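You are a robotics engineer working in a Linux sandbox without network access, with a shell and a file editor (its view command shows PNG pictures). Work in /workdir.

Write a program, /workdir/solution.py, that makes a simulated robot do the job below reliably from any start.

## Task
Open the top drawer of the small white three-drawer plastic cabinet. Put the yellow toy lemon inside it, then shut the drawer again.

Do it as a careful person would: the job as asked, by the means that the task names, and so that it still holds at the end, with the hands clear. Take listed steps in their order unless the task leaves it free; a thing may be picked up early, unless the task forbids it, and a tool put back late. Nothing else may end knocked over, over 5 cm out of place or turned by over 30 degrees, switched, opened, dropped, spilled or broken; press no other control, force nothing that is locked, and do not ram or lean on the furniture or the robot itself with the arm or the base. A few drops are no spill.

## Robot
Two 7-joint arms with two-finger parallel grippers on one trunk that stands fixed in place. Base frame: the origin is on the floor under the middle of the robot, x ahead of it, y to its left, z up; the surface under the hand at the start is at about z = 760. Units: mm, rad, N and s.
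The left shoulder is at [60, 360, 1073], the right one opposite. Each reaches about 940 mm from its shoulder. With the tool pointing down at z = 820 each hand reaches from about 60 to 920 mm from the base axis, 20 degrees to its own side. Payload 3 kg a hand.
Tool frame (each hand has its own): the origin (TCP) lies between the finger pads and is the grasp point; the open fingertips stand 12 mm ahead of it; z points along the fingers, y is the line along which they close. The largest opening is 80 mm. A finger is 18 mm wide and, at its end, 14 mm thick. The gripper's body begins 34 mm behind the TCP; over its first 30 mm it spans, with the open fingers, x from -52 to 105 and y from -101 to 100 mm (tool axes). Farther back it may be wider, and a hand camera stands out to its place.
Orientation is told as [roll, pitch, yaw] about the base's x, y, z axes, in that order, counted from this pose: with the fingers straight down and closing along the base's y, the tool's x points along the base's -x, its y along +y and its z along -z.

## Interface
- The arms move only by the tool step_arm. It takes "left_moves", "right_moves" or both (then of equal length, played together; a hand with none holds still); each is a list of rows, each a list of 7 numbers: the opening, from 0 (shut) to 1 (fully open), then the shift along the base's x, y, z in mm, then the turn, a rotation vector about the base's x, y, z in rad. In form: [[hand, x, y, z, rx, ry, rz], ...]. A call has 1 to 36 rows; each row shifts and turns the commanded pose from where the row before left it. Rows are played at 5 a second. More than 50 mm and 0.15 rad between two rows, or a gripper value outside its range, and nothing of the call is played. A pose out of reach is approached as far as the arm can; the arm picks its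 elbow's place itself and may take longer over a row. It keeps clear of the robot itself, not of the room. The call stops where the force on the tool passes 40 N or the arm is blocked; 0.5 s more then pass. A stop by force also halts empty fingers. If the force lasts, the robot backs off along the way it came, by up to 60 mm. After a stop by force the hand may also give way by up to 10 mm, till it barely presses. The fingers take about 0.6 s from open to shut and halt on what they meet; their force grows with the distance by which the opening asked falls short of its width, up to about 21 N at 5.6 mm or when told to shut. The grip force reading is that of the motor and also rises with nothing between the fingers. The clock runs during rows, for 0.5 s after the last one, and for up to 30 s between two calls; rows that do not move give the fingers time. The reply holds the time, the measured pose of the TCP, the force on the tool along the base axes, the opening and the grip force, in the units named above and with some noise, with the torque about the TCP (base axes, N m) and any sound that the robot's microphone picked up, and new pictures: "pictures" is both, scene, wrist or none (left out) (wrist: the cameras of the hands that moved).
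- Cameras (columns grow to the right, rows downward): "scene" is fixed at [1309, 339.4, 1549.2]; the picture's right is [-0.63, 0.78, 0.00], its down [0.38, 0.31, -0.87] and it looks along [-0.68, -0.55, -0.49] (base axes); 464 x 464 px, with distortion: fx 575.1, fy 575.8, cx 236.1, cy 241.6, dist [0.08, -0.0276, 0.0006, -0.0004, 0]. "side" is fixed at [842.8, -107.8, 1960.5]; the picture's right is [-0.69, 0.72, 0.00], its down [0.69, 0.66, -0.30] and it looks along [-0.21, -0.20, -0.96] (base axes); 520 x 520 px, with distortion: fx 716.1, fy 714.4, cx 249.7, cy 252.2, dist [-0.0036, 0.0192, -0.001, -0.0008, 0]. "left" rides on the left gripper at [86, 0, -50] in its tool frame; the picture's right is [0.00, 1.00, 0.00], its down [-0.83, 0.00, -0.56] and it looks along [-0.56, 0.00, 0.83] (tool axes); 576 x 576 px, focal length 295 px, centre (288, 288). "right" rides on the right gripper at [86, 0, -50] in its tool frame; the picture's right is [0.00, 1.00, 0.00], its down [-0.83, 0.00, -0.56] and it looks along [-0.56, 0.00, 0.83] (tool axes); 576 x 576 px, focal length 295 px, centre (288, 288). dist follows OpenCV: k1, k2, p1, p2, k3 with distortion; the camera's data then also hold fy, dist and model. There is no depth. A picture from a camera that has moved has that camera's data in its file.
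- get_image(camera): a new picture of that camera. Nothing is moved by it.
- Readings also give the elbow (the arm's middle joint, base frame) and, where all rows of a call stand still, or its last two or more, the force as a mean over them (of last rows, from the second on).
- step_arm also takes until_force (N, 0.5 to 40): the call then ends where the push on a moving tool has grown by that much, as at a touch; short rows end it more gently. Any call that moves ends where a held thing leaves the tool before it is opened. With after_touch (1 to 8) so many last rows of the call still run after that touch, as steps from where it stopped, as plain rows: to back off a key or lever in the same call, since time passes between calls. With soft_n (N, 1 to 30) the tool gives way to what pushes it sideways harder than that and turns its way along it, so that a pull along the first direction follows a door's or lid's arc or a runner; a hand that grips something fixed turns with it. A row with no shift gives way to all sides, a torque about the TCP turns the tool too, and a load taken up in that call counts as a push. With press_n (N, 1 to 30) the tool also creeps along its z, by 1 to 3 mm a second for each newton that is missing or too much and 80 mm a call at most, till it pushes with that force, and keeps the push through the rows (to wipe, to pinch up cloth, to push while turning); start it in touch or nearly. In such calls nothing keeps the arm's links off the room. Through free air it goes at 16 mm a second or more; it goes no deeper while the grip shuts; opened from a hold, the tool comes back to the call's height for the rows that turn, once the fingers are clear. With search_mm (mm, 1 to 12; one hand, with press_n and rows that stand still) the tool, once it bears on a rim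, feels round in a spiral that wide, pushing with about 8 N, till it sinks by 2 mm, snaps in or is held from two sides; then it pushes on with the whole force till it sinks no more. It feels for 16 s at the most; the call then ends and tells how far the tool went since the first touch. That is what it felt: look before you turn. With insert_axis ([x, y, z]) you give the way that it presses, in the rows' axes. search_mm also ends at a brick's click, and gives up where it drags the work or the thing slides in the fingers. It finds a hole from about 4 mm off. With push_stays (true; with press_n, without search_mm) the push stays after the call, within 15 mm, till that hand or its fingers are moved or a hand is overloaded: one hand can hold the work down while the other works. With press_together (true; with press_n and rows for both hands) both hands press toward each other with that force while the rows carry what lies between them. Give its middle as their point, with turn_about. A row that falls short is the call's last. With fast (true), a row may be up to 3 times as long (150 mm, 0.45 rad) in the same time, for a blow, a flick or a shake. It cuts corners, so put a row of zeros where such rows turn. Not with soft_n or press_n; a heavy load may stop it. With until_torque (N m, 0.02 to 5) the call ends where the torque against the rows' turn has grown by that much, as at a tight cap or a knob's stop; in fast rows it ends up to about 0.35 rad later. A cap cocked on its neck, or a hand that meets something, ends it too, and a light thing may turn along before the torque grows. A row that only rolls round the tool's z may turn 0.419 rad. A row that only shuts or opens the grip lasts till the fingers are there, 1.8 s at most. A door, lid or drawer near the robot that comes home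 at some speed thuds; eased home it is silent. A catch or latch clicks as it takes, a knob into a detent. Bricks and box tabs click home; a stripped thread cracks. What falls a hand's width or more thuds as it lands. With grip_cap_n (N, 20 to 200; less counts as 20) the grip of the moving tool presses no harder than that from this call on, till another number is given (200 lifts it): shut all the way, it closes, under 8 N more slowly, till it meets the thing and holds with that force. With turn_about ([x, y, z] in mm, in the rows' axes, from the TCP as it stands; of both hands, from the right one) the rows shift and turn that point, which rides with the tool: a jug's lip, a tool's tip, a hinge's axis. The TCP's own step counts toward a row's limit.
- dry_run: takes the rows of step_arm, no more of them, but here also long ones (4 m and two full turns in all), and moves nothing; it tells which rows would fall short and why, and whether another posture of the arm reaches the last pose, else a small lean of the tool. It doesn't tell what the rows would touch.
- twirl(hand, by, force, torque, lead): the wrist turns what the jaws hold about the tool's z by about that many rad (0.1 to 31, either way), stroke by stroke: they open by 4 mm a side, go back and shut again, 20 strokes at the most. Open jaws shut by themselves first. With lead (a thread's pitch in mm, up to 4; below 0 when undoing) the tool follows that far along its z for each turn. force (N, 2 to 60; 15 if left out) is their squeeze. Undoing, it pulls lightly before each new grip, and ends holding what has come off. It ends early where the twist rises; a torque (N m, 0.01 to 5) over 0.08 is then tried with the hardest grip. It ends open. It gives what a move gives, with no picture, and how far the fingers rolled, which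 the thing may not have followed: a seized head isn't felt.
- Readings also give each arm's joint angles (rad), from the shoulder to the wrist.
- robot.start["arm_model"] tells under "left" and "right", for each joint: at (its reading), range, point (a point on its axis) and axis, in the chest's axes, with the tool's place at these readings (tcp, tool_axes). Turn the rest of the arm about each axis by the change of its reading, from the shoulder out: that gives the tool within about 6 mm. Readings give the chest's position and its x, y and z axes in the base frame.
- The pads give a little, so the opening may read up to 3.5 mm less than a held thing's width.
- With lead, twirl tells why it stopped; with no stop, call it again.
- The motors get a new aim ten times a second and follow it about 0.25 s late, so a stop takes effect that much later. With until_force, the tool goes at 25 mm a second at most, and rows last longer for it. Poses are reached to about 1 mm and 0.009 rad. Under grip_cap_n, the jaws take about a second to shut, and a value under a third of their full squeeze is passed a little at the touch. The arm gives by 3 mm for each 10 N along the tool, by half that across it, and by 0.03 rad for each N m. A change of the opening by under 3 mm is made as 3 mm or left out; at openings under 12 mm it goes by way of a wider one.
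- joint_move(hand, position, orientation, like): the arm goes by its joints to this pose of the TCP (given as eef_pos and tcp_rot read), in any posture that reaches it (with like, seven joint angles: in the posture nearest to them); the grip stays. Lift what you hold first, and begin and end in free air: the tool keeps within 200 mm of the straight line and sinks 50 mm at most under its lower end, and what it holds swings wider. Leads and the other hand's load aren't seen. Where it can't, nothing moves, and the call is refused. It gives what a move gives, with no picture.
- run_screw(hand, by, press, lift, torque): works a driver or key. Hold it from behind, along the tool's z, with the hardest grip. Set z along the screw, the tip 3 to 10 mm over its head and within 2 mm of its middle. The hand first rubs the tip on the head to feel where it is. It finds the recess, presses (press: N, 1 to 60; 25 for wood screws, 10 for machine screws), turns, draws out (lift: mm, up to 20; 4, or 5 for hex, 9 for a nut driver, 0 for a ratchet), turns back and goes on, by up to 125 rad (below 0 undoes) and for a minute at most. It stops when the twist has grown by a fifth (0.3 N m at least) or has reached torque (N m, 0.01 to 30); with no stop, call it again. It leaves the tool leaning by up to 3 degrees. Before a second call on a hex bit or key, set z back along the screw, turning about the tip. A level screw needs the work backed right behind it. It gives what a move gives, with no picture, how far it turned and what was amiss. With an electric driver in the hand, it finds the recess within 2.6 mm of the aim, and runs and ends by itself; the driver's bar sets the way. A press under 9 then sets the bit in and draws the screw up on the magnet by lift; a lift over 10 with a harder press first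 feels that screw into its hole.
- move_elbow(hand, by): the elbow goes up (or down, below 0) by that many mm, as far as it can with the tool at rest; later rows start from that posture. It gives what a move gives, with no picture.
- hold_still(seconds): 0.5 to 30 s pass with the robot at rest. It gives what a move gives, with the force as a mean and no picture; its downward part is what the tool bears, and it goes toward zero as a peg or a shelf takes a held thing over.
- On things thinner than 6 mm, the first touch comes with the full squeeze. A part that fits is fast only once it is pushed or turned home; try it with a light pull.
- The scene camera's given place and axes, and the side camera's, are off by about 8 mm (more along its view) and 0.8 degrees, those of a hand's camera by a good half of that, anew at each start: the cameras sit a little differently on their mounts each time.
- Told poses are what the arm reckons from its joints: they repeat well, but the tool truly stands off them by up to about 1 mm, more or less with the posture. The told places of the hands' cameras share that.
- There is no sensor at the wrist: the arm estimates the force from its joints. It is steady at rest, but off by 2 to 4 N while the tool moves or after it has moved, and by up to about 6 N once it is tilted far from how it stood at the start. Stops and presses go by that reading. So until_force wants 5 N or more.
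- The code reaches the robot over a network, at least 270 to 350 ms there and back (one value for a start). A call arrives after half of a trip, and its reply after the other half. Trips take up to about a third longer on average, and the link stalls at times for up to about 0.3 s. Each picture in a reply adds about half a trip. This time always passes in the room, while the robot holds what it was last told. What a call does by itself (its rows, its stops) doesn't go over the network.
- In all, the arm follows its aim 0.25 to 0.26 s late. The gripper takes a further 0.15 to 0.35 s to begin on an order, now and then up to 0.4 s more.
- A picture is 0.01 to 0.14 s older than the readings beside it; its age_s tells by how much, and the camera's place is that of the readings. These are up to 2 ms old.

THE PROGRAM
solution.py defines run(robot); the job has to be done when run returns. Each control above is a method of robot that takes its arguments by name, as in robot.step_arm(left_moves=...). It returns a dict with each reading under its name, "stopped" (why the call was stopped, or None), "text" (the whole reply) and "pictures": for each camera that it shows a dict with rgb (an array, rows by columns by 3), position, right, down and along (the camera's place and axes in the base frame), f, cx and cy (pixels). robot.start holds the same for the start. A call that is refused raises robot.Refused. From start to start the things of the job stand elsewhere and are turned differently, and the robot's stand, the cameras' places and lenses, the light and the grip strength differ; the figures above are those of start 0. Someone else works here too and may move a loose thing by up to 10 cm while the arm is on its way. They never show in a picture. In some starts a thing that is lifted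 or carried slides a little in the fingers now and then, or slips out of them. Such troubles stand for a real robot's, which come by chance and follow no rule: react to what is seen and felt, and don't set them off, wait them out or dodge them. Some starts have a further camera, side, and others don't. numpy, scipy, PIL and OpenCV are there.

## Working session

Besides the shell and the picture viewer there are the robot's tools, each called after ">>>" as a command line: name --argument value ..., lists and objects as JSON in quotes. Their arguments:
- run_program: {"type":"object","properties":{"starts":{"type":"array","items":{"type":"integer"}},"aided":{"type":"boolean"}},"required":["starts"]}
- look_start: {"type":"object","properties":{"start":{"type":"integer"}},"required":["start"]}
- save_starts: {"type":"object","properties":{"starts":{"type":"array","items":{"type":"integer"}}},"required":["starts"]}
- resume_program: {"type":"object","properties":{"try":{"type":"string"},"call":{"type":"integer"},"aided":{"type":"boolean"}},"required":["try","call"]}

Start 0 reads:
time_s: 0.0
left_eef_pos: [539.2, 67.3, 1203.8]
left_tcp_rot: [0.0, 0.0, 0.0]
left_contact_force: [0.0, 0.0, 0.0]
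left_ft_torque: [0.0, 0.0, 0.0]
left_opening: 80.0
left_grasp_force: 0.0
left_joint angles: [0.471, -0.003, 0.077, 1.731, 0.0, 1.414, 0.548]
left_elbow: [128.8, 318.0, 1389.0]
right_eef_pos: [378.9, -365.3, 1158.9]
right_tcp_rot: [0.0, 0.002, -0.002]
right_contact_force: [0.0, 0.0, 0.0]
right_ft_torque: [0.0, 0.0, 0.0]
right_opening: 80.0
right_grasp_force: 0.0
right_joint angles: [0.005, -0.771, -0.017, 2.531, -0.012, 1.384, -0.003]
right_elbow: [-101.0, -362.0, 1357.0]
chest position: [0.1, 0.2, 1073.0]
chest axes: [[1.0, -0.0002, 0.0], [0.0002, 1.0, 0.0], [0.0, 0.0, 1.0]]
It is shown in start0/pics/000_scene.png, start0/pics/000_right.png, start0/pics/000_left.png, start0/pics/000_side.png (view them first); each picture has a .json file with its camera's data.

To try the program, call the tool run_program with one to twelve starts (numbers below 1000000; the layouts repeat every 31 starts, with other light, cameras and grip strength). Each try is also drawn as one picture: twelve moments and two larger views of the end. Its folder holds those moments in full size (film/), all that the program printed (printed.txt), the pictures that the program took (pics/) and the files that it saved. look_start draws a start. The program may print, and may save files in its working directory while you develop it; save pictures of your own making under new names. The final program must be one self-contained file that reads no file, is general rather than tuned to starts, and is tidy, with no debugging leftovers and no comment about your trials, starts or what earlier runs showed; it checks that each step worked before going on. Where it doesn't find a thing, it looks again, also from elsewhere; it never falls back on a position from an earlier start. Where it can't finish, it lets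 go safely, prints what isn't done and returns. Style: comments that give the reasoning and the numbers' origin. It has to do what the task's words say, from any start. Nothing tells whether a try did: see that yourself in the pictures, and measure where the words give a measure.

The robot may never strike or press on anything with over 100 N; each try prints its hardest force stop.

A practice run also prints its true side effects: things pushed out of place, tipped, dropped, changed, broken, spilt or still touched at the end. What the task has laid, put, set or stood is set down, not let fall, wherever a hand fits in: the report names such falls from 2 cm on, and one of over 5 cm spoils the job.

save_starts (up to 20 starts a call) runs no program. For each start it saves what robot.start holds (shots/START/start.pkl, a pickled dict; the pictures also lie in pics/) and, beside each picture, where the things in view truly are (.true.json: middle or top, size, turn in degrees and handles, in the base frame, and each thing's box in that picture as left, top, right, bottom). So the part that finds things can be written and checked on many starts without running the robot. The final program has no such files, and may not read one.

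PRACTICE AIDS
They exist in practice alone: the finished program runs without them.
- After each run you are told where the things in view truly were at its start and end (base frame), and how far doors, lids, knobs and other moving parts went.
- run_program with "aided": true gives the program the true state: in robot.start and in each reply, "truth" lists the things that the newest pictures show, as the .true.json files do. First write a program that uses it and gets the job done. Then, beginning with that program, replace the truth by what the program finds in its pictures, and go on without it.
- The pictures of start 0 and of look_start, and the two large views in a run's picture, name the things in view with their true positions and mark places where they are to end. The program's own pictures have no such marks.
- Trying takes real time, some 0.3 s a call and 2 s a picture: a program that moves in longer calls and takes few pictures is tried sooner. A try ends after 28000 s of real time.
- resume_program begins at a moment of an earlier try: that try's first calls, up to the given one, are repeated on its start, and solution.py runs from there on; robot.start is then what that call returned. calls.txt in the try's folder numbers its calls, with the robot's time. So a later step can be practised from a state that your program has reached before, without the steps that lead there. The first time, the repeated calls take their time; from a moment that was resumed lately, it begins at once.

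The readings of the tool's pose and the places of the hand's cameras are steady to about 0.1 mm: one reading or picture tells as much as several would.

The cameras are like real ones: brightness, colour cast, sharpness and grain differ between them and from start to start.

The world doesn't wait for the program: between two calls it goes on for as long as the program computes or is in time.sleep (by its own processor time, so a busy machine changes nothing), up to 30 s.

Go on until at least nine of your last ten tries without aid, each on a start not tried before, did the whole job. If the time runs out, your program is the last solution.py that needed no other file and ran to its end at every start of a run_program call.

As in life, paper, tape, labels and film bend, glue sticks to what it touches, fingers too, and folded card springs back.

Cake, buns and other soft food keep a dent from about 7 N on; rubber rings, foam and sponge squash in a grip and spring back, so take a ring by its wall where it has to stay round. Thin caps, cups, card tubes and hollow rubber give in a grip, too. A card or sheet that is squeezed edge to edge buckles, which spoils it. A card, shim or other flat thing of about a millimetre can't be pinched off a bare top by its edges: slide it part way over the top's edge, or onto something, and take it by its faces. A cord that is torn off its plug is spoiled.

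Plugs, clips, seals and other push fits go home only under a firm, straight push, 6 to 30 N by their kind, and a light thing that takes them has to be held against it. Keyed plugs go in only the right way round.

```bash
cd /workdir; ls -laR . | head -50; cat start0/pics/*.json; python3 -c "import cv2,scipy,numpy;print(cv2.__version__,scipy.__version__,numpy.__version__)"; nproc; free -g
```

```text
.:
total 16
drwxr-xr-x  4 agent agent 4096 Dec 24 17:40 .
drwxr-xr-x 22 root  root  4096 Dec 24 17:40 ..
drwxr-xr-x  2 agent agent 4096 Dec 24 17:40 pics
drwxr-xr-x  3 agent agent 4096 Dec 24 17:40 start0

./pics:
total 8
drwxr-xr-x 2 agent agent 4096 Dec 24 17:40 .
drwxr-xr-x 4 agent agent 4096 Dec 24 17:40 ..

./start0:
total 12
drwxr-xr-x 3 agent agent 4096 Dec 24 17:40 .
drwxr-xr-x 4 agent agent 4096 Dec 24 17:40 ..
drwxr-xr-x 2 agent agent 4096 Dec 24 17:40 pics

./start0/pics:
total 1580
drwxr-xr-x 2 agent agent   4096 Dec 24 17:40 .
drwxr-xr-x 3 agent agent   4096 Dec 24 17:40 ..
-rw-r--r-- 1 agent agent    192 Jan  1  1970 000_left.json
-rw-r--r-- 1 agent agent 405070 Jan  1  1970 000_left.png
-rw-r--r-- 1 agent agent    191 Jan  1  1970 000_right.json
-rw-r--r-- 1 agent agent 484099 Jan  1  1970 000_right.png
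-rw-r--r-- 1 agent agent    274 Jan  1  1970 000_scene.json
-rw-r--r-- 1 agent agent 330535 Jan  1  1970 000_scene.png
-rw-r--r-- 1 agent agent    275 Jan  1  1970 000_side.json
-rw-r--r-- 1 agent agent 368336 Jan  1  1970 000_side.png
{"position": [452.8, 67.0, 1254.8], "right": [0.0002, 1.0, 0.0009], "down": [0.8269, -0.0007, 0.5623], "along": [0.5623, 0.0007, -0.8269], "f": 294.6, "cx": 288.0, "cy": 288.0, "age_s": 0.047}{"position": [293.1, -364.8, 1210.2], "right": [0.0009, 1.0, 0.0006], "down": [0.8279, -0.001, 0.5609], "along": [0.5609, -0.0, -0.8279], "f": 294.6, "cx": 288.0, "cy": 288.0, "age_s": 0.044}{"position": [1309.0, 339.4, 1549.2], "right": [-0.6284, 0.7779, 0.0], "down": [0.3845, 0.3107, -0.8693], "along": [-0.6762, -0.5463, -0.4943], "f": 575.1, "cx": 236.1, "cy": 241.6, "fy": 575.8, "dist": [0.08, -0.0276, 0.0006, -0.0004, 0], "model": "radial", "age_s": 0.034}{"position": [842.8, -107.8, 1960.5], "right": [-0.6937, 0.7203, 0.0], "down": [0.6881, 0.6627, -0.2955], "along": [-0.2129, -0.205, -0.9553], "f": 716.1, "cx": 249.7, "cy": 252.2, "fy": 714.4, "dist": [-0.0036, 0.0192, -0.001, -0.0008, 0], "model": "radial", "age_s": 0.035}4.12.0 1.16.1 2.3.5
2
               total        used        free      shared  buff/cache   available
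Mem:               3           0           3           0           0           3
Swap:              0           0           0
```

View /workdir/start0/pics/000_scene.png

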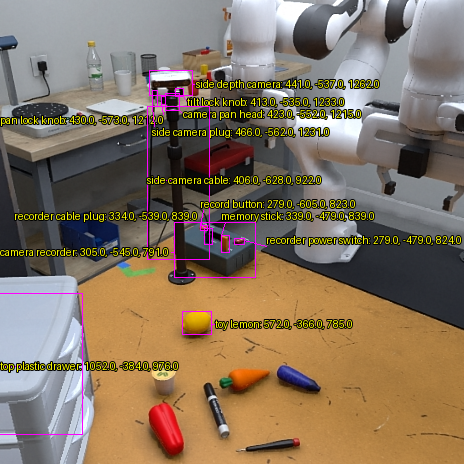

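View /workdir/start0/pics/000_right.png

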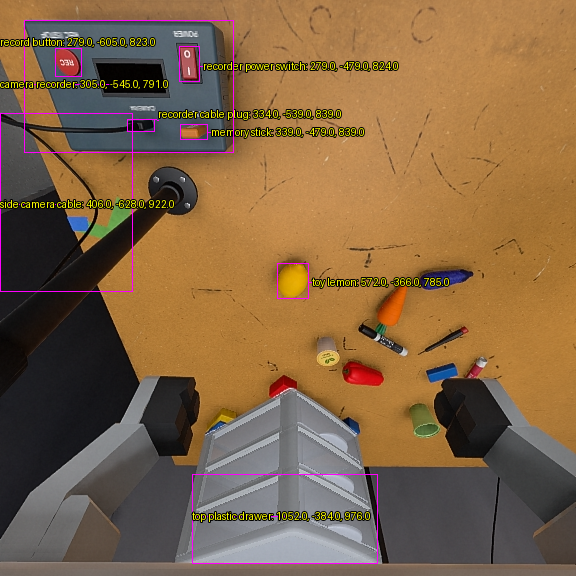

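View /workdir/start0/pics/000_left.png

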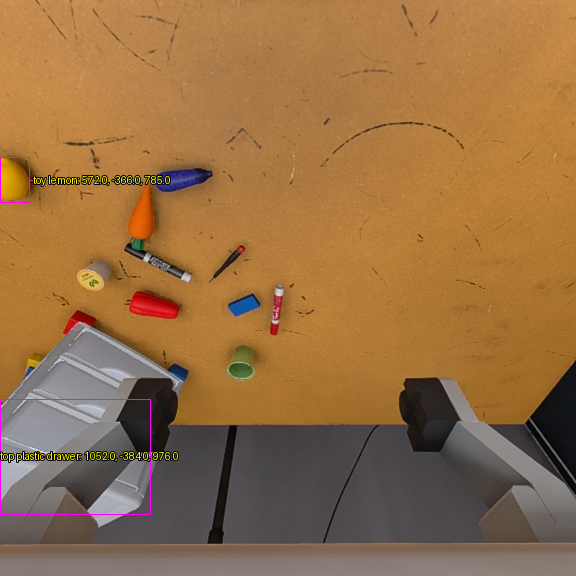

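View /workdir/start0/pics/000_side.png

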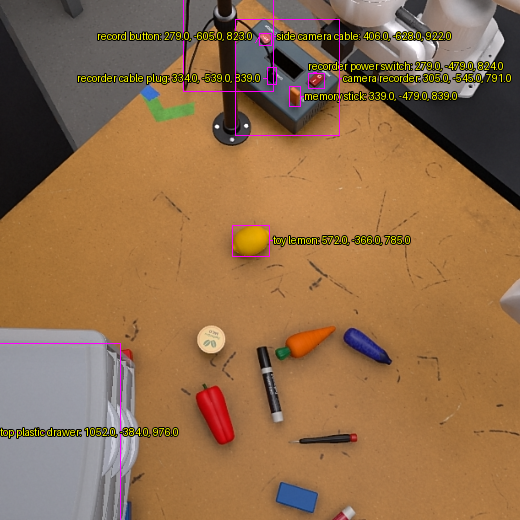

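>>> save_starts --starts '[0,1,2,3,4,5,6,7,8,9,10,11,12,13,14,15,16,17,18,19]'

```text
shots/0: start.pkl, pics/000_scene.true.json, pics/000_right.true.json, pics/000_left.true.json, pics/000_side.true.json
shots/1: start.pkl, pics/000_scene.true.json, pics/000_right.true.json, pics/000_left.true.json, pics/000_side.true.json
shots/2: start.pkl, pics/000_scene.true.json, pics/000_right.true.json, pics/000_left.true.json, pics/000_side.true.json
shots/3: start.pkl, pics/000_scene.true.json, pics/000_right.true.json, pics/000_left.true.json, pics/000_side.true.json
shots/4: start.pkl, pics/000_scene.true.json, pics/000_right.true.json, pics/000_left.true.json, pics/000_side.true.json
shots/5: start.pkl, pics/000_scene.true.json, pics/000_right.true.json, pics/000_left.true.json, pics/000_side.true.json
shots/6: start.pkl, pics/000_scene.true.json, pics/000_right.true.json, pics/000_left.true.json, pics/000_side.true.json
shots/7: start.pkl, pics/000_scene.true.json, pics/000_right.true.json, pics/000_left.true.json, pics/000_side.true.json
shots/8: start.pkl, pics/000_scene.true.json, pics/000_right.true.json, pics/000_left.true.json, pics/000_side.true.json
shots/9: start.pkl, pics/000_scene.true.json, pics/000_right.true.json, pics/000_left.true.json, pics/000_side.true.json
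shots/10: start.pkl, pics/000_scene.true.json, pics/000_right.true.json, pics/000_left.true.json, pics/000_side.true.json
shots/11: start.pkl, pics/000_scene.true.json, pics/000_right.true.json, pics/000_left.true.json, pics/000_side.true.json
shots/12: start.pkl, pics/000_scene.true.json, pics/000_right.true.json, pics/000_left.true.json, pics/000_side.true.json
shots/13: start.pkl, pics/000_scene.true.json, pics/000_right.true.json, pics/000_left.true.json, pics/000_side.true.json
shots/14: start.pkl, pics/000_scene.true.json, pics/000_right.true.json, pics/000_left.true.json, pics/000_side.true.json
shots/15: start.pkl, pics/000_scene.true.json, pics/000_right.true.json, pics/000_left.true.json, pics/000_side.true.json
shots/16: start.pkl, pics/000_scene.true.json, pics/000_right.true.json, pics/000_left.true.json, pics/000_side.true.json
shots/17: start.pkl, pics/000_scene.true.json, pics/000_right.true.json, pics/000_left.true.json, pics/000_side.true.json
shots/18: start.pkl, pics/000_scene.true.json, pics/000_right.true.json, pics/000_left.true.json, pics/000_side.true.json
shots/19: start.pkl, pics/000_scene.true.json, pics/000_right.true.json, pics/000_left.true.json, pics/000_side.true.json
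```

```bash
cd /workdir; ls -R shots/0 shots/1; cat shots/0/pics/000_right.true.json; echo; python3 -c "
import pickle
d=pickle.load(open('shots/0/start.pkl','rb'))
for k,v in d.items():
    if k=='pictures':
        for c,p in v.items(): print(c,{a:(b if a!='rgb' else b.shape) for a,b in p.items()})
    else: print(k,repr(v))
"
```

```text
shots/0:
pics
start.pkl

shots/0/pics:
000_left.json
000_left.png
000_left.true.json
000_right.json
000_right.png
000_right.true.json
000_scene.json
000_scene.png
000_scene.true.json
000_side.json
000_side.png
000_side.true.json

shots/1:
pics
start.pkl

shots/1/pics:
000_left.json
000_left.png
000_left.true.json
000_right.json
000_right.png
000_right.true.json
000_scene.json
000_scene.png
000_scene.true.json
000_side.json
000_side.png
000_side.true.json
{"time_s": 0.0, "things": [{"name": "top plastic drawer", "centre": [1052.0, -384.0, 976.0], "handles": [[939.0, -257.0, 1023.0]], "moves": "slides", "axis": [-0.67, 0.74, 0.0], "now": 0.0, "shut_open": [0.0, 210.0], "box": [192, 474, 377, 563]}, {"name": "toy lemon", "centre": [572.0, -366.0, 785.0], "size": [70.0, 51.0, 51.0], "yaw": -22.0, "tilt": 0, "foot_top_z": [760.0, 811.0], "box": [277, 263, 308, 298]}, {"name": "tilt lock knob", "centre": [413.0, -535.0, 1233.0], "handles": [[412.0, -534.0, 1233.0]], "moves": "turns", "axis": [-0.8, 0.6, 0.0], "pivot": [423.0, -542.0, 1233.0], "now": 0.0, "shut_open": [0.0, 90.0]}, {"name": "camera pan head", "centre": [423.0, -552.0, 1215.0], "handles": [[392.0, -573.0, 1217.0]], "moves": "turns", "axis": [0.0, 0.0, 1.0], "pivot": [430.0, -548.0, 1198.0], "now": -0.0, "shut_open": [0.0, 35.0]}, {"name": "side depth camera", "centre": [441.0, -537.0, 1262.0], "handles": [[441.0, -536.0, 1265.0]], "moves": "turns", "axis": [-0.8, 0.6, 0.0],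 "pivot": [430.0, -548.0, 1234.0], "now": 27.0, "shut_open": [0.0, 55.0]}, {"name": "pan lock knob", "centre": [430.0, -573.0, 1212.0], "handles": [[430.0, -574.0, 1212.0]], "moves": "turns", "axis": [0.0, -1.0, 0.0], "pivot": [430.0, -561.0, 1212.0], "now": 0.0, "shut_open": [0.0, 90.0]}, {"name": "side camera plug", "centre": [466.0, -562.0, 1231.0], "size": [15.0, 12.0, 40.0], "yaw": -90.0, "tilt": 170, "foot_top_z": [1210.0, 1252.0]}, {"name": "memory stick", "centre": [339.0, -479.0, 839.0], "size": [19.0, 10.0, 50.0], "yaw": -90.0, "tilt": 0, "foot_top_z": [814.0, 864.0], "box": [180, 124, 207, 139]}, {"name": "side camera cable", "centre": [406.0, -628.0, 922.0], "corners": [[469.0, -563.0, 1210.0], [334.0, -539.0, 870.0], [326.0, -705.0, 820.0], [401.0, -687.0, 763.0]], "top_z": 1210.0, "box": [0, 113, 132, 291]}, {"name": "recorder power switch", "centre": [279.0, -479.0, 824.0], "handles": [[287.0, -479.0, 830.0]], "moves": "turns", "axis": [0.0, 1.0, 0.0], "pivot": [279.0, -479.0, 824.0], "now": -11.0, "shut_open": [-11.0, 11.0], "box": [179, 46, 199, 81]}, {"name": "recorder cable plug", "centre": [334.0, -539.0, 839.0], "size": [18.0, 10.0, 50.0], "yaw": -90.0, "tilt": 0, "foot_top_z": [814.0, 864.0], "box": [127, 119, 154, 131]}, {"name": "camera recorder", "centre": [305.0, -545.0, 791.0], "size": [190.0, 120.0, 62.0], "yaw": -90.0, "tilt": 0, "foot_top_z": [760.0, 822.0], "box": [24, 20, 233, 152]}, {"name": "record button", "centre": [279.0, -605.0, 823.0], "handles": [[279.0, -605.0, 826.0]], "moves": "slides", "axis": [0.0, 0.0, -1.0], "now": -0.0, "shut_open": [0.0, 2.0], "box": [55, 48, 81, 76]}]}
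stopped None
text 'time_s: 0.0\nleft_eef_pos: [539.2, 67.3, 1203.8]\nleft_tcp_rot: [0.0, 0.0, 0.0]\nleft_contact_force: [0.0, 0.0, 0.0]\nleft_ft_torque: [0.0, 0.0, 0.0]\nleft_opening: 80.0\nleft_grasp_force: 0.0\nleft_joint angles: [0.471, -0.003, 0.077, 1.731, 0.0, 1.414, 0.548]\nleft_elbow: [128.8, 318.0, 1389.0]\nright_eef_pos: [378.9, -365.3, 1158.9]\nright_tcp_rot: [0.0, 0.002, -0.002]\nright_contact_force: [0.0, 0.0, 0.0]\nright_ft_torque: [0.0, 0.0, 0.0]\nright_opening: 80.0\nright_grasp_force: 0.0\nright_joint angles: [0.005, -0.771, -0.017, 2.531, -0.012, 1.384, -0.003]\nright_elbow: [-101.0, -362.0, 1357.0]\nchest position: [0.1, 0.2, 1073.0]\nchest axes: [[1.0, -0.0002, 0.0], [0.0002, 1.0, 0.0], [0.0, 0.0, 1.0]]'
time_s 0.0
left_eef_pos [539.2, 67.3, 1203.8]
left_tcp_rot [0.0, 0.0, 0.0]
left_contact_force [0.0, 0.0, 0.0]
left_ft_torque [0.0, 0.0, 0.0]
left_opening 80.0
left_grasp_force 0.0
left_joint angles [0.471, -0.003, 0.077, 1.731, 0.0, 1.414, 0.548]
left_elbow [128.8, 318.0, 1389.0]
right_eef_pos [378.9, -365.3, 1158.9]
right_tcp_rot [0.0, 0.002, -0.002]
right_contact_force [0.0, 0.0, 0.0]
right_ft_torque [0.0, 0.0, 0.0]
right_opening 80.0
right_grasp_force 0.0
right_joint angles [0.005, -0.771, -0.017, 2.531, -0.012, 1.384, -0.003]
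right_elbow [-101.0, -362.0, 1357.0]
chest position [0.1, 0.2, 1073.0]
chest axes [[1.0, -0.0002, 0.0], [0.0002, 1.0, 0.0], [0.0, 0.0, 1.0]]
scene {'position': array([1309. ,  339.4, 1549.2]), 'right': array([-0.6284,  0.7779,  0.    ]), 'down': array([ 0.3845,  0.3107, -0.8693]), 'along': array([-0.6762, -0.5463, -0.4943]), 'f': 575.1, 'cx': 236.1, 'cy': 241.6, 'fy': 575.8, 'dist': array([ 0.08  , -0.0276,  0.0006, -0.0004,  0.    ]), 'model': 'radial', 'age_s': 0.034, 'rgb': (464, 464, 3)}
right {'position': array([ 293.1, -364.8, 1210.2]), 'right': array([9.e-04, 1.e+00, 6.e-04]), 'down': array([ 0.8279, -0.001 ,  0.5609]), 'along': array([ 0.5609, -0.    , -0.8279]), 'f': 294.6, 'cx': 288.0, 'cy': 288.0, 'age_s': 0.044, 'rgb': (576, 576, 3)}
left {'position': array([ 452.8,   67. , 1254.8]), 'right': array([2.e-04, 1.e+00, 9.e-04]), 'down': array([ 8.269e-01, -7.000e-04,  5.623e-01]), 'along': array([ 5.623e-01,  7.000e-04, -8.269e-01]), 'f': 294.6, 'cx': 288.0, 'cy': 288.0, 'age_s': 0.047, 'rgb': (576, 576, 3)}
side {'position': array([ 842.8, -107.8, 1960.5]), 'right': array([-0.6937,  0.7203,  0.    ]), 'down': array([ 0.6881,  0.6627, -0.2955]), 'along': array([-0.2129, -0.205 , -0.9553]), 'f': 716.1, 'cx': 249.7, 'cy': 252.2, 'fy': 714.4, 'dist': array([-0.0036,  0.0192, -0.001 , -0.0008,  0.    ]), 'model': 'radial', 'age_s': 0.035, 'rgb': (520, 520, 3)}
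arm_model {'left': {'at': [0.47124, -0.00401, 0.07732, 1.73154, -0.00017, 1.41389, 0.54803], 'range': [[-2.86234, 2.86234], [-1.72788, 1.72788], [-2.86234, 2.86234], [0.10472, 3.03687], [-2.86234, 2.86234], [-0.57596, 3.12414], [-3.64774, 2.07694]], 'point': [[60.0, 360.0, 0.0], [60.0, 360.0, 0.0], [58.9, 360.6, 316.0], [129.3, 317.5, 316.3], [463.9, 113.0, 337.8], [463.9, 113.0, 337.8], [539.0, 67.2, 230.8]], 'axis': [[0.0, 0.0, -1.0], [0.454, 0.891, 0.0], [0.0035, -0.0018, -1.0], [0.5215, 0.8533, 0.0003], [-0.8428, 0.5151, 0.1562], [0.5215, 0.8532, 0.0004], [-0.0002, -0.0003, 1.0]], 'slides': [False, False, False, False, False, False, False], 'tcp': [539.0, 67.2, 130.8], 'tool_axes': [[-1.0, 0.0005, -0.0002], [0.0005, 1.0, 0.0003], [0.0002, 0.0003, -1.0]]}, 'right': {'at': [0.00593, -0.77196, -0.01693, 2.53143, -0.01222, 1.3837, -0.00262], 'range': [[-2.86234, 2.86234], [-1.72788, 1.72788], [-2.86234, 2.86234], [0.10472, 3.03687], [-2.86234, 2.86234], [-0.57596, 3.12414], [-3.64774, 2.07694]], 'point': [[60.0, -360.0, 0.0], [60.0, -360.0, 0.0], [-160.4, -361.3, 226.4], [-101.3, -362.3, 284.0], [291.3, -364.9, 292.9], [291.3, -364.9, 292.9], [379.2, -365.2, 185.8]], 'axis': [[0.0, 0.0, 1.0], [-0.0059, 1.0, 0.0], [-0.6975, -0.0041, 0.7165], [0.0062, 0.9999, 0.0118], [0.9822, -0.0039, -0.1877], [0.0039, 1.0, -0.0002], [-0.0016, -0.0002, -1.0]], 'slides': [False, False, False, False, False, False, False], 'tcp': [379.0, -365.3, 85.8], 'tool_axes': [[-1.0, 0.0012, 0.0016], [0.0012, 1.0, -0.0002], [-0.0016, -0.0002, -1.0]]}}
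```

>>> save_starts --starts '[20,21,22,23,24,25,26,27,28,29,30,31,32,33,34,35,36,37,38,39]'

```text
shots/20: start.pkl, pics/000_scene.true.json, pics/000_right.true.json, pics/000_left.true.json, pics/000_side.true.json
shots/21: start.pkl, pics/000_scene.true.json, pics/000_right.true.json, pics/000_left.true.json, pics/000_side.true.json
shots/22: start.pkl, pics/000_scene.true.json, pics/000_right.true.json, pics/000_left.true.json, pics/000_side.true.json
shots/23: start.pkl, pics/000_scene.true.json, pics/000_right.true.json, pics/000_left.true.json, pics/000_side.true.json
shots/24: start.pkl, pics/000_scene.true.json, pics/000_right.true.json, pics/000_left.true.json, pics/000_side.true.json
shots/25: start.pkl, pics/000_scene.true.json, pics/000_right.true.json, pics/000_left.true.json, pics/000_side.true.json
shots/26: start.pkl, pics/000_scene.true.json, pics/000_right.true.json, pics/000_left.true.json, pics/000_side.true.json
shots/27: start.pkl, pics/000_scene.true.json, pics/000_right.true.json, pics/000_left.true.json, pics/000_side.true.json
shots/28: start.pkl, pics/000_scene.true.json, pics/000_right.true.json, pics/000_left.true.json, pics/000_side.true.json
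shots/29: start.pkl, pics/000_scene.true.json, pics/000_right.true.json, pics/000_left.true.json, pics/000_side.true.json
shots/30: start.pkl, pics/000_scene.true.json, pics/000_right.true.json, pics/000_left.true.json, pics/000_side.true.json
shots/31: start.pkl, pics/000_scene.true.json, pics/000_right.true.json, pics/000_left.true.json, pics/000_side.true.json
shots/32: start.pkl, pics/000_scene.true.json, pics/000_right.true.json, pics/000_left.true.json, pics/000_side.true.json
shots/33: start.pkl, pics/000_scene.true.json, pics/000_right.true.json, pics/000_left.true.json, pics/000_side.true.json
shots/34: start.pkl, pics/000_scene.true.json, pics/000_right.true.json, pics/000_left.true.json, pics/000_side.true.json
shots/35: start.pkl, pics/000_scene.true.json, pics/000_right.true.json, pics/000_left.true.json, pics/000_side.true.json
shots/36: start.pkl, pics/000_scene.true.json, pics/000_right.true.json, pics/000_left.true.json, pics/000_side.true.json
shots/37: start.pkl, pics/000_scene.true.json, pics/000_right.true.json, pics/000_left.true.json, pics/000_side.true.json
shots/38: start.pkl, pics/000_scene.true.json, pics/000_right.true.json, pics/000_left.true.json, pics/000_side.true.json
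shots/39: start.pkl, pics/000_scene.true.json, pics/000_right.true.json, pics/000_left.true.json, pics/000_side.true.json
```

```bash
cd /workdir; cat > summ.py <<'E'
import pickle,json,glob,os,numpy as np
for s in sorted(int(x) for x in os.listdir('shots')):
    d=pickle.load(open(f'shots/{s}/start.pkl','rb'))
    T={}
    for f in glob.glob(f'shots/{s}/pics/*.true.json'):
        for t in json.load(open(f))['things']:
            T.setdefault(t['name'],t)
    dr=T.get('top plastic drawer',{}); le=T.get('toy lemon',{})
    ax=dr.get('axis',[0,0,0])
    print(s,list(d['pictures']),'C',dr.get('centre'),'H',dr.get('handles'),'ang %.0f'%np.degrees(np.arctan2(ax[1],ax[0])),dr.get('now'),dr.get('shut_open'),'L',le.get('centre'),le.get('size'),le.get('yaw'),'R',d['right_eef_pos'],'Lf',d['left_eef_pos'], len(T), T.get('camera pan head',{}).get('pivot'))
E
python3 summ.py
```

```text
0 ['scene', 'right', 'left', 'side'] C [1052.0, -384.0, 976.0] H [[939.0, -257.0, 1023.0]] ang 132 0.0 [0.0, 210.0] L [572.0, -366.0, 785.0] [70.0, 51.0, 51.0] -22.0 R [378.9, -365.3, 1158.9] Lf [539.2, 67.3, 1203.8] 13 [430.0, -548.0, 1198.0]
1 ['scene', 'right', 'left', 'side'] C [1052.0, -284.0, 976.0] H [[939.0, -157.0, 1023.0]] ang 132 0.0 [0.0, 210.0] L [499.0, -247.0, 785.0] [70.0, 51.0, 51.0] -140.0 R [525.8, -371.2, 1160.6] Lf [661.2, 83.6, 1203.7] 14 [430.0, -447.0, 1198.0]
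2 ['scene', 'right', 'left', 'side'] C [1052.0, -284.0, 976.0] H [[939.0, -157.0, 1023.0]] ang 132 0.0 [0.0, 210.0] L [494.0, -105.0, 785.0] [70.0, 51.0, 51.0] 36.0 R [547.0, -280.2, 1252.2] Lf [524.3, 93.3, 1227.7] 6 None
3 ['scene', 'right', 'left', 'side'] C [1052.0, -334.0, 976.0] H [[939.0, -207.0, 1023.0]] ang 132 0.0 [0.0, 210.0] L [510.0, -194.0, 785.0] [70.0, 51.0, 51.0] -42.0 R [445.0, -357.3, 1157.2] Lf [528.5, 91.5, 1193.7] 13 [430.0, -497.0, 1198.0]
4 ['scene', 'right', 'left', 'side'] C [1052.0, -284.0, 976.0] H [[939.0, -157.0, 1023.0]] ang 132 0.0 [0.0, 210.0] L [519.0, -340.0, 785.0] [70.0, 51.0, 51.0] 117.0 R [374.2, -309.1, 1243.3] Lf [668.7, 124.4, 1177.5] 15 [430.0, -448.0, 1198.0]
5 ['scene', 'right', 'left', 'side'] C [1052.0, -334.0, 976.0] H [[939.0, -207.0, 1023.0]] ang 132 0.0 [0.0, 210.0] L [522.0, -378.0, 785.0] [70.0, 51.0, 51.0] -114.0 R [553.7, -393.7, 1220.6] Lf [661.6, 141.7, 1163.9] 9 None
6 ['scene', 'right', 'left', 'side'] C [1052.0, -384.0, 976.0] H [[939.0, -257.0, 1023.0]] ang 132 0.0 [0.0, 210.0] L [511.0, -291.0, 785.0] [70.0, 51.0, 51.0] -121.0 R [383.9, -354.8, 1188.3] Lf [559.3, 24.2, 1242.9] 12 [430.0, -548.0, 1198.0]
7 ['scene', 'right', 'left', 'side'] C [1052.0, -334.0, 976.0] H [[939.0, -207.0, 1023.0]] ang 132 0.0 [0.0, 210.0] L [618.0, -388.0, 785.0] [70.0, 51.0, 51.0] 89.0 R [444.3, -346.7, 1171.2] Lf [586.5, 110.5, 1242.7] 11 [430.0, -498.0, 1198.0]
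8 ['scene', 'right', 'left', 'side'] C [1052.0, -334.0, 976.0] H [[939.0, -207.0, 1023.0]] ang 132 0.0 [0.0, 210.0] L [494.0, -52.0, 785.0] [70.0, 51.0, 51.0] -159.0 R [442.0, -287.3, 1199.5] Lf [548.1, 129.9, 1181.7] 11 [430.0, -498.0, 1198.0]
9 ['scene', 'right', 'left', 'side'] C [1052.0, -334.0, 976.0] H [[939.0, -207.0, 1023.0]] ang 132 0.0 [0.0, 210.0] L [646.0, -318.0, 785.0] [70.0, 51.0, 51.0] 81.0 R [367.1, -317.3, 1194.3] Lf [558.1, 39.3, 1236.5] 14 [430.0, -497.0, 1198.0]
10 ['scene', 'right', 'left', 'side'] C [1052.0, -334.0, 976.0] H [[939.0, -207.0, 1023.0]] ang 132 0.0 [0.0, 210.0] L [611.0, -378.0, 785.0] [70.0, 51.0, 51.0] -38.0 R [527.3, -441.1, 1254.4] Lf [511.9, 97.6, 1255.1] 7 [430.0, -498.0, 1198.0]
11 ['scene', 'right', 'left', 'side'] C [1052.0, -334.0, 976.0] H [[939.0, -207.0, 1023.0]] ang 132 0.0 [0.0, 210.0] L [512.0, -363.0, 785.0] [70.0, 51.0, 51.0] 97.0 R [436.4, -313.1, 1179.5] Lf [558.2, 41.3, 1239.0] 13 [430.0, -497.0, 1198.0]
12 ['scene', 'right', 'left', 'side'] C [1052.0, -284.0, 976.0] H [[939.0, -157.0, 1023.0]] ang 132 0.0 [0.0, 210.0] L [542.0, -268.0, 785.0] [70.0, 51.0, 51.0] 99.0 R [383.6, -296.8, 1184.8] Lf [478.2, 82.6, 1193.2] 14 [430.0, -448.0, 1198.0]
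13 ['scene', 'right', 'left', 'side'] C [1052.0, -334.0, 976.0] H [[939.0, -207.0, 1023.0]] ang 132 0.0 [0.0, 210.0] L [598.0, -359.0, 785.0] [70.0, 51.0, 51.0] -127.0 R [521.8, -335.7, 1179.8] Lf [594.0, 106.7, 1195.2] 6 None
14 ['scene', 'right', 'left', 'side'] C [1052.0, -334.0, 976.0] H [[939.0, -207.0, 1023.0]] ang 132 0.0 [0.0, 210.0] L [599.0, -317.0, 785.0] [70.0, 51.0, 51.0] -164.0 R [432.6, -299.3, 1182.2] Lf [587.1, 136.9, 1181.5] 13 [430.0, -498.0, 1198.0]
15 ['scene', 'right', 'left', 'side'] C [1052.0, -284.0, 976.0] H [[939.0, -157.0, 1023.0]] ang 132 0.0 [0.0, 210.0] L [645.0, -262.0, 785.0] [70.0, 51.0, 51.0] 65.0 R [549.2, -330.0, 1179.7] Lf [552.3, 89.6, 1164.5] 9 None
16 ['scene', 'right', 'left', 'side'] C [1052.0, -334.0, 976.0] H [[939.0, -207.0, 1023.0]] ang 132 0.0 [0.0, 210.0] L [613.0, -368.0, 785.0] [70.0, 51.0, 51.0] 14.0 R [523.0, -403.9, 1244.1] Lf [611.6, 83.2, 1211.6] 7 [430.0, -498.0, 1198.0]
17 ['scene', 'right', 'left', 'side'] C [1052.0, -284.0, 976.0] H [[939.0, -157.0, 1023.0]] ang 132 0.0 [0.0, 210.0] L [641.0, -205.0, 785.0] [70.0, 51.0, 51.0] -141.0 R [523.5, -278.9, 1232.9] Lf [574.1, 89.8, 1249.9] 4 None
18 ['scene', 'right', 'left', 'side'] C [1052.0, -334.0, 976.0] H [[939.0, -207.0, 1023.0]] ang 132 0.0 [0.0, 210.0] L [502.0, -196.0, 785.0] [70.0, 51.0, 51.0] -97.0 R [421.8, -321.2, 1252.5] Lf [593.7, 133.1, 1164.2] 11 [430.0, -498.0, 1198.0]
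19 ['scene', 'right', 'left', 'side'] C [1052.0, -334.0, 976.0] H [[939.0, -207.0, 1023.0]] ang 132 0.0 [0.0, 210.0] L [518.0, -255.0, 785.0] [70.0, 51.0, 51.0] 6.0 R [413.0, -305.3, 1256.8] Lf [537.3, 120.3, 1240.0] 8 [430.0, -498.0, 1198.0]
20 ['scene', 'right', 'left', 'side'] C [1052.0, -334.0, 976.0] H [[939.0, -207.0, 1023.0]] ang 132 0.0 [0.0, 210.0] L [521.0, -288.0, 785.0] [70.0, 51.0, 51.0] 98.0 R [544.2, -426.8, 1256.0] Lf [534.7, 64.1, 1202.3] 5 [430.0, -498.0, 1198.0]
21 ['scene', 'right', 'left', 'side'] C [1052.0, -284.0, 976.0] H [[939.0, -157.0, 1023.0]] ang 132 0.0 [0.0, 210.0] L [497.0, -169.0, 785.0] [70.0, 51.0, 51.0] 122.0 R [533.4, -373.0, 1181.6] Lf [558.9, 138.0, 1219.1] 6 None
22 ['scene', 'right', 'left', 'side'] C [1052.0, -384.0, 976.0] H [[939.0, -257.0, 1023.0]] ang 132 0.0 [0.0, 210.0] L [506.0, -397.0, 785.0] [70.0, 51.0, 51.0] -16.0 R [543.1, -400.9, 1209.4] Lf [483.8, 32.6, 1196.6] 7 [430.0, -548.0, 1198.0]
23 ['scene', 'right', 'left', 'side'] C [1052.0, -334.0, 976.0] H [[939.0, -207.0, 1023.0]] ang 132 0.0 [0.0, 210.0] L [639.0, -343.0, 785.0] [70.0, 51.0, 51.0] 58.0 R [474.8, -338.1, 1192.9] Lf [551.3, 73.8, 1257.1] 10 [430.0, -498.0, 1198.0]
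24 ['scene', 'right', 'left', 'side'] C [1052.0, -384.0, 976.0] H [[939.0, -257.0, 1023.0]] ang 132 0.0 [0.0, 210.0] L [589.0, -276.0, 785.0] [70.0, 51.0, 51.0] -10.0 R [502.5, -398.2, 1168.5] Lf [599.9, 60.9, 1195.9] 11 [430.0, -548.0, 1198.0]
25 ['scene', 'right', 'left', 'side'] C [1052.0, -334.0, 976.0] H [[939.0, -207.0, 1023.0]] ang 132 0.0 [0.0, 210.0] L [526.0, -242.0, 785.0] [70.0, 51.0, 51.0] 166.0 R [379.1, -303.3, 1215.2] Lf [562.3, 50.1, 1235.1] 8 [430.0, -497.0, 1198.0]
26 ['scene', 'right', 'left', 'side'] C [1052.0, -334.0, 976.0] H [[939.0, -207.0, 1023.0]] ang 132 0.0 [0.0, 210.0] L [493.0, -248.0, 785.0] [70.0, 51.0, 51.0] 39.0 R [520.0, -360.1, 1196.3] Lf [527.8, 79.9, 1247.7] 5 None
27 ['scene', 'right', 'left', 'side'] C [1052.0, -284.0, 976.0] H [[939.0, -157.0, 1023.0]] ang 132 0.0 [0.0, 210.0] L [557.0, -217.0, 785.0] [70.0, 51.0, 51.0] 40.0 R [488.7, -266.9, 1223.5] Lf [472.9, 108.0, 1245.8] 8 [430.0, -447.0, 1198.0]
28 ['scene', 'right', 'left', 'side'] C [1052.0, -284.0, 976.0] H [[939.0, -157.0, 1023.0]] ang 132 0.0 [0.0, 210.0] L [496.0, -104.0, 785.0] [70.0, 51.0, 51.0] 162.0 R [566.2, -362.1, 1228.5] Lf [503.1, 153.6, 1222.5] 4 None
29 ['scene', 'right', 'left', 'side'] C [1052.0, -334.0, 976.0] H [[939.0, -207.0, 1023.0]] ang 132 0.0 [0.0, 210.0] L [504.0, -388.0, 785.0] [70.0, 51.0, 51.0] -2.0 R [462.1, -338.7, 1202.6] Lf [582.1, 106.4, 1216.8] 10 [430.0, -498.0, 1198.0]
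30 ['scene', 'right', 'left', 'side'] C [1052.0, -384.0, 976.0] H [[939.0, -257.0, 1023.0]] ang 132 0.0 [0.0, 210.0] L [541.0, -385.0, 785.0] [70.0, 51.0, 51.0] 138.0 R [477.1, -409.5, 1224.7] Lf [559.5, 21.3, 1258.7] 9 [430.0, -548.0, 1198.0]
31 ['scene', 'right', 'left', 'side'] C [1052.0, -384.0, 976.0] H [[939.0, -257.0, 1023.0]] ang 132 0.0 [0.0, 210.0] L [572.0, -366.0, 785.0] [70.0, 51.0, 51.0] -22.0 R [443.7, -315.6, 1201.3] Lf [523.9, 11.4, 1263.6] 12 [430.0, -548.0, 1198.0]
32 ['scene', 'right', 'left', 'side'] C [1052.0, -284.0, 976.0] H [[939.0, -157.0, 1023.0]] ang 132 0.0 [0.0, 210.0] L [499.0, -247.0, 785.0] [70.0, 51.0, 51.0] -140.0 R [498.0, -282.8, 1252.3] Lf [624.3, 137.1, 1232.1] 6 None
33 ['scene', 'right', 'left', 'side'] C [1052.0, -284.0, 976.0] H [[939.0, -157.0, 1023.0]] ang 132 0.0 [0.0, 210.0] L [494.0, -105.0, 785.0] [70.0, 51.0, 51.0] 36.0 R [570.3, -360.9, 1228.5] Lf [622.3, 199.2, 1205.7] 5 None
34 ['scene', 'right', 'left', 'side'] C [1052.0, -334.0, 976.0] H [[939.0, -207.0, 1023.0]] ang 132 0.0 [0.0, 210.0] L [510.0, -194.0, 785.0] [70.0, 51.0, 51.0] -42.0 R [483.5, -312.6, 1251.3] Lf [478.0, 82.9, 1183.8] 9 [430.0, -498.0, 1198.0]
35 ['scene', 'right', 'left', 'side'] C [1052.0, -284.0, 976.0] H [[939.0, -157.0, 1023.0]] ang 132 0.0 [0.0, 210.0] L [519.0, -340.0, 785.0] [70.0, 51.0, 51.0] 117.0 R [370.8, -313.1, 1242.7] Lf [544.3, 67.2, 1263.5] 11 [430.0, -447.0, 1198.0]
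36 ['scene', 'right', 'left', 'side'] C [1052.0, -334.0, 976.0] H [[939.0, -207.0, 1023.0]] ang 132 0.0 [0.0, 210.0] L [522.0, -378.0, 785.0] [70.0, 51.0, 51.0] -114.0 R [361.1, -323.8, 1209.2] Lf [472.8, 108.5, 1252.8] 10 [430.0, -497.0, 1198.0]
37 ['scene', 'right', 'left', 'side'] C [1052.0, -384.0, 976.0] H [[939.0, -257.0, 1023.0]] ang 132 0.0 [0.0, 210.0] L [511.0, -291.0, 785.0] [70.0, 51.0, 51.0] -121.0 R [454.0, -348.8, 1199.0] Lf [483.8, 41.0, 1198.6] 12 [430.0, -548.0, 1198.0]
38 ['scene', 'right', 'left', 'side'] C [1052.0, -334.0, 976.0] H [[939.0, -207.0, 1023.0]] ang 132 0.0 [0.0, 210.0] L [618.0, -388.0, 785.0] [70.0, 51.0, 51.0] 89.0 R [463.4, -338.8, 1229.2] Lf [560.5, 98.7, 1201.9] 11 [430.0, -498.0, 1198.0]
39 ['scene', 'right', 'left', 'side'] C [1052.0, -334.0, 976.0] H [[939.0, -207.0, 1023.0]] ang 132 0.0 [0.0, 210.0] L [494.0, -52.0, 785.0] [70.0, 51.0, 51.0] -159.0 R [508.4, -342.7, 1200.0] Lf [609.6, 180.3, 1174.8] 9 None
```

```bash
cd /workdir; cat > mont.py <<'E'
import sys,pickle,cv2,numpy as np
cam=sys.argv[1]; ss=[int(x) for x in sys.argv[3:]]
ims=[]
for s in ss:
    d=pickle.load(open(f'shots/{s}/start.pkl','rb'))
    im=cv2.resize(d['pictures'][cam]['rgb'][...,::-1].copy(),(480,480))
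    cv2.putText(im,str(s),(5,25),0,0.8,(0,255,0),2); ims.append(im)
while len(ims)%4: ims.append(np.zeros_like(ims[0]))
cv2.imwrite(sys.argv[2],np.vstack([np.hstack(ims[i:i+4]) for i in range(0,len(ims),4)]))
E
mkdir -p v; python3 mont.py right v/m_right.png 1 2 3 4 5 6 7 8 9 10 11 12;python3 mont.py scene v/m_scene.png 1 2 3 4 5 6 7 8 9 10 11 12; python3 mont.py left v/m_left.png 1 2 3 4 5 6 7 8 9 10 11 12; python3 mont.py side v/m_side.png 1 2 3 4 5 6 7 8 9 10 11 12
```

```text
(no output)
```

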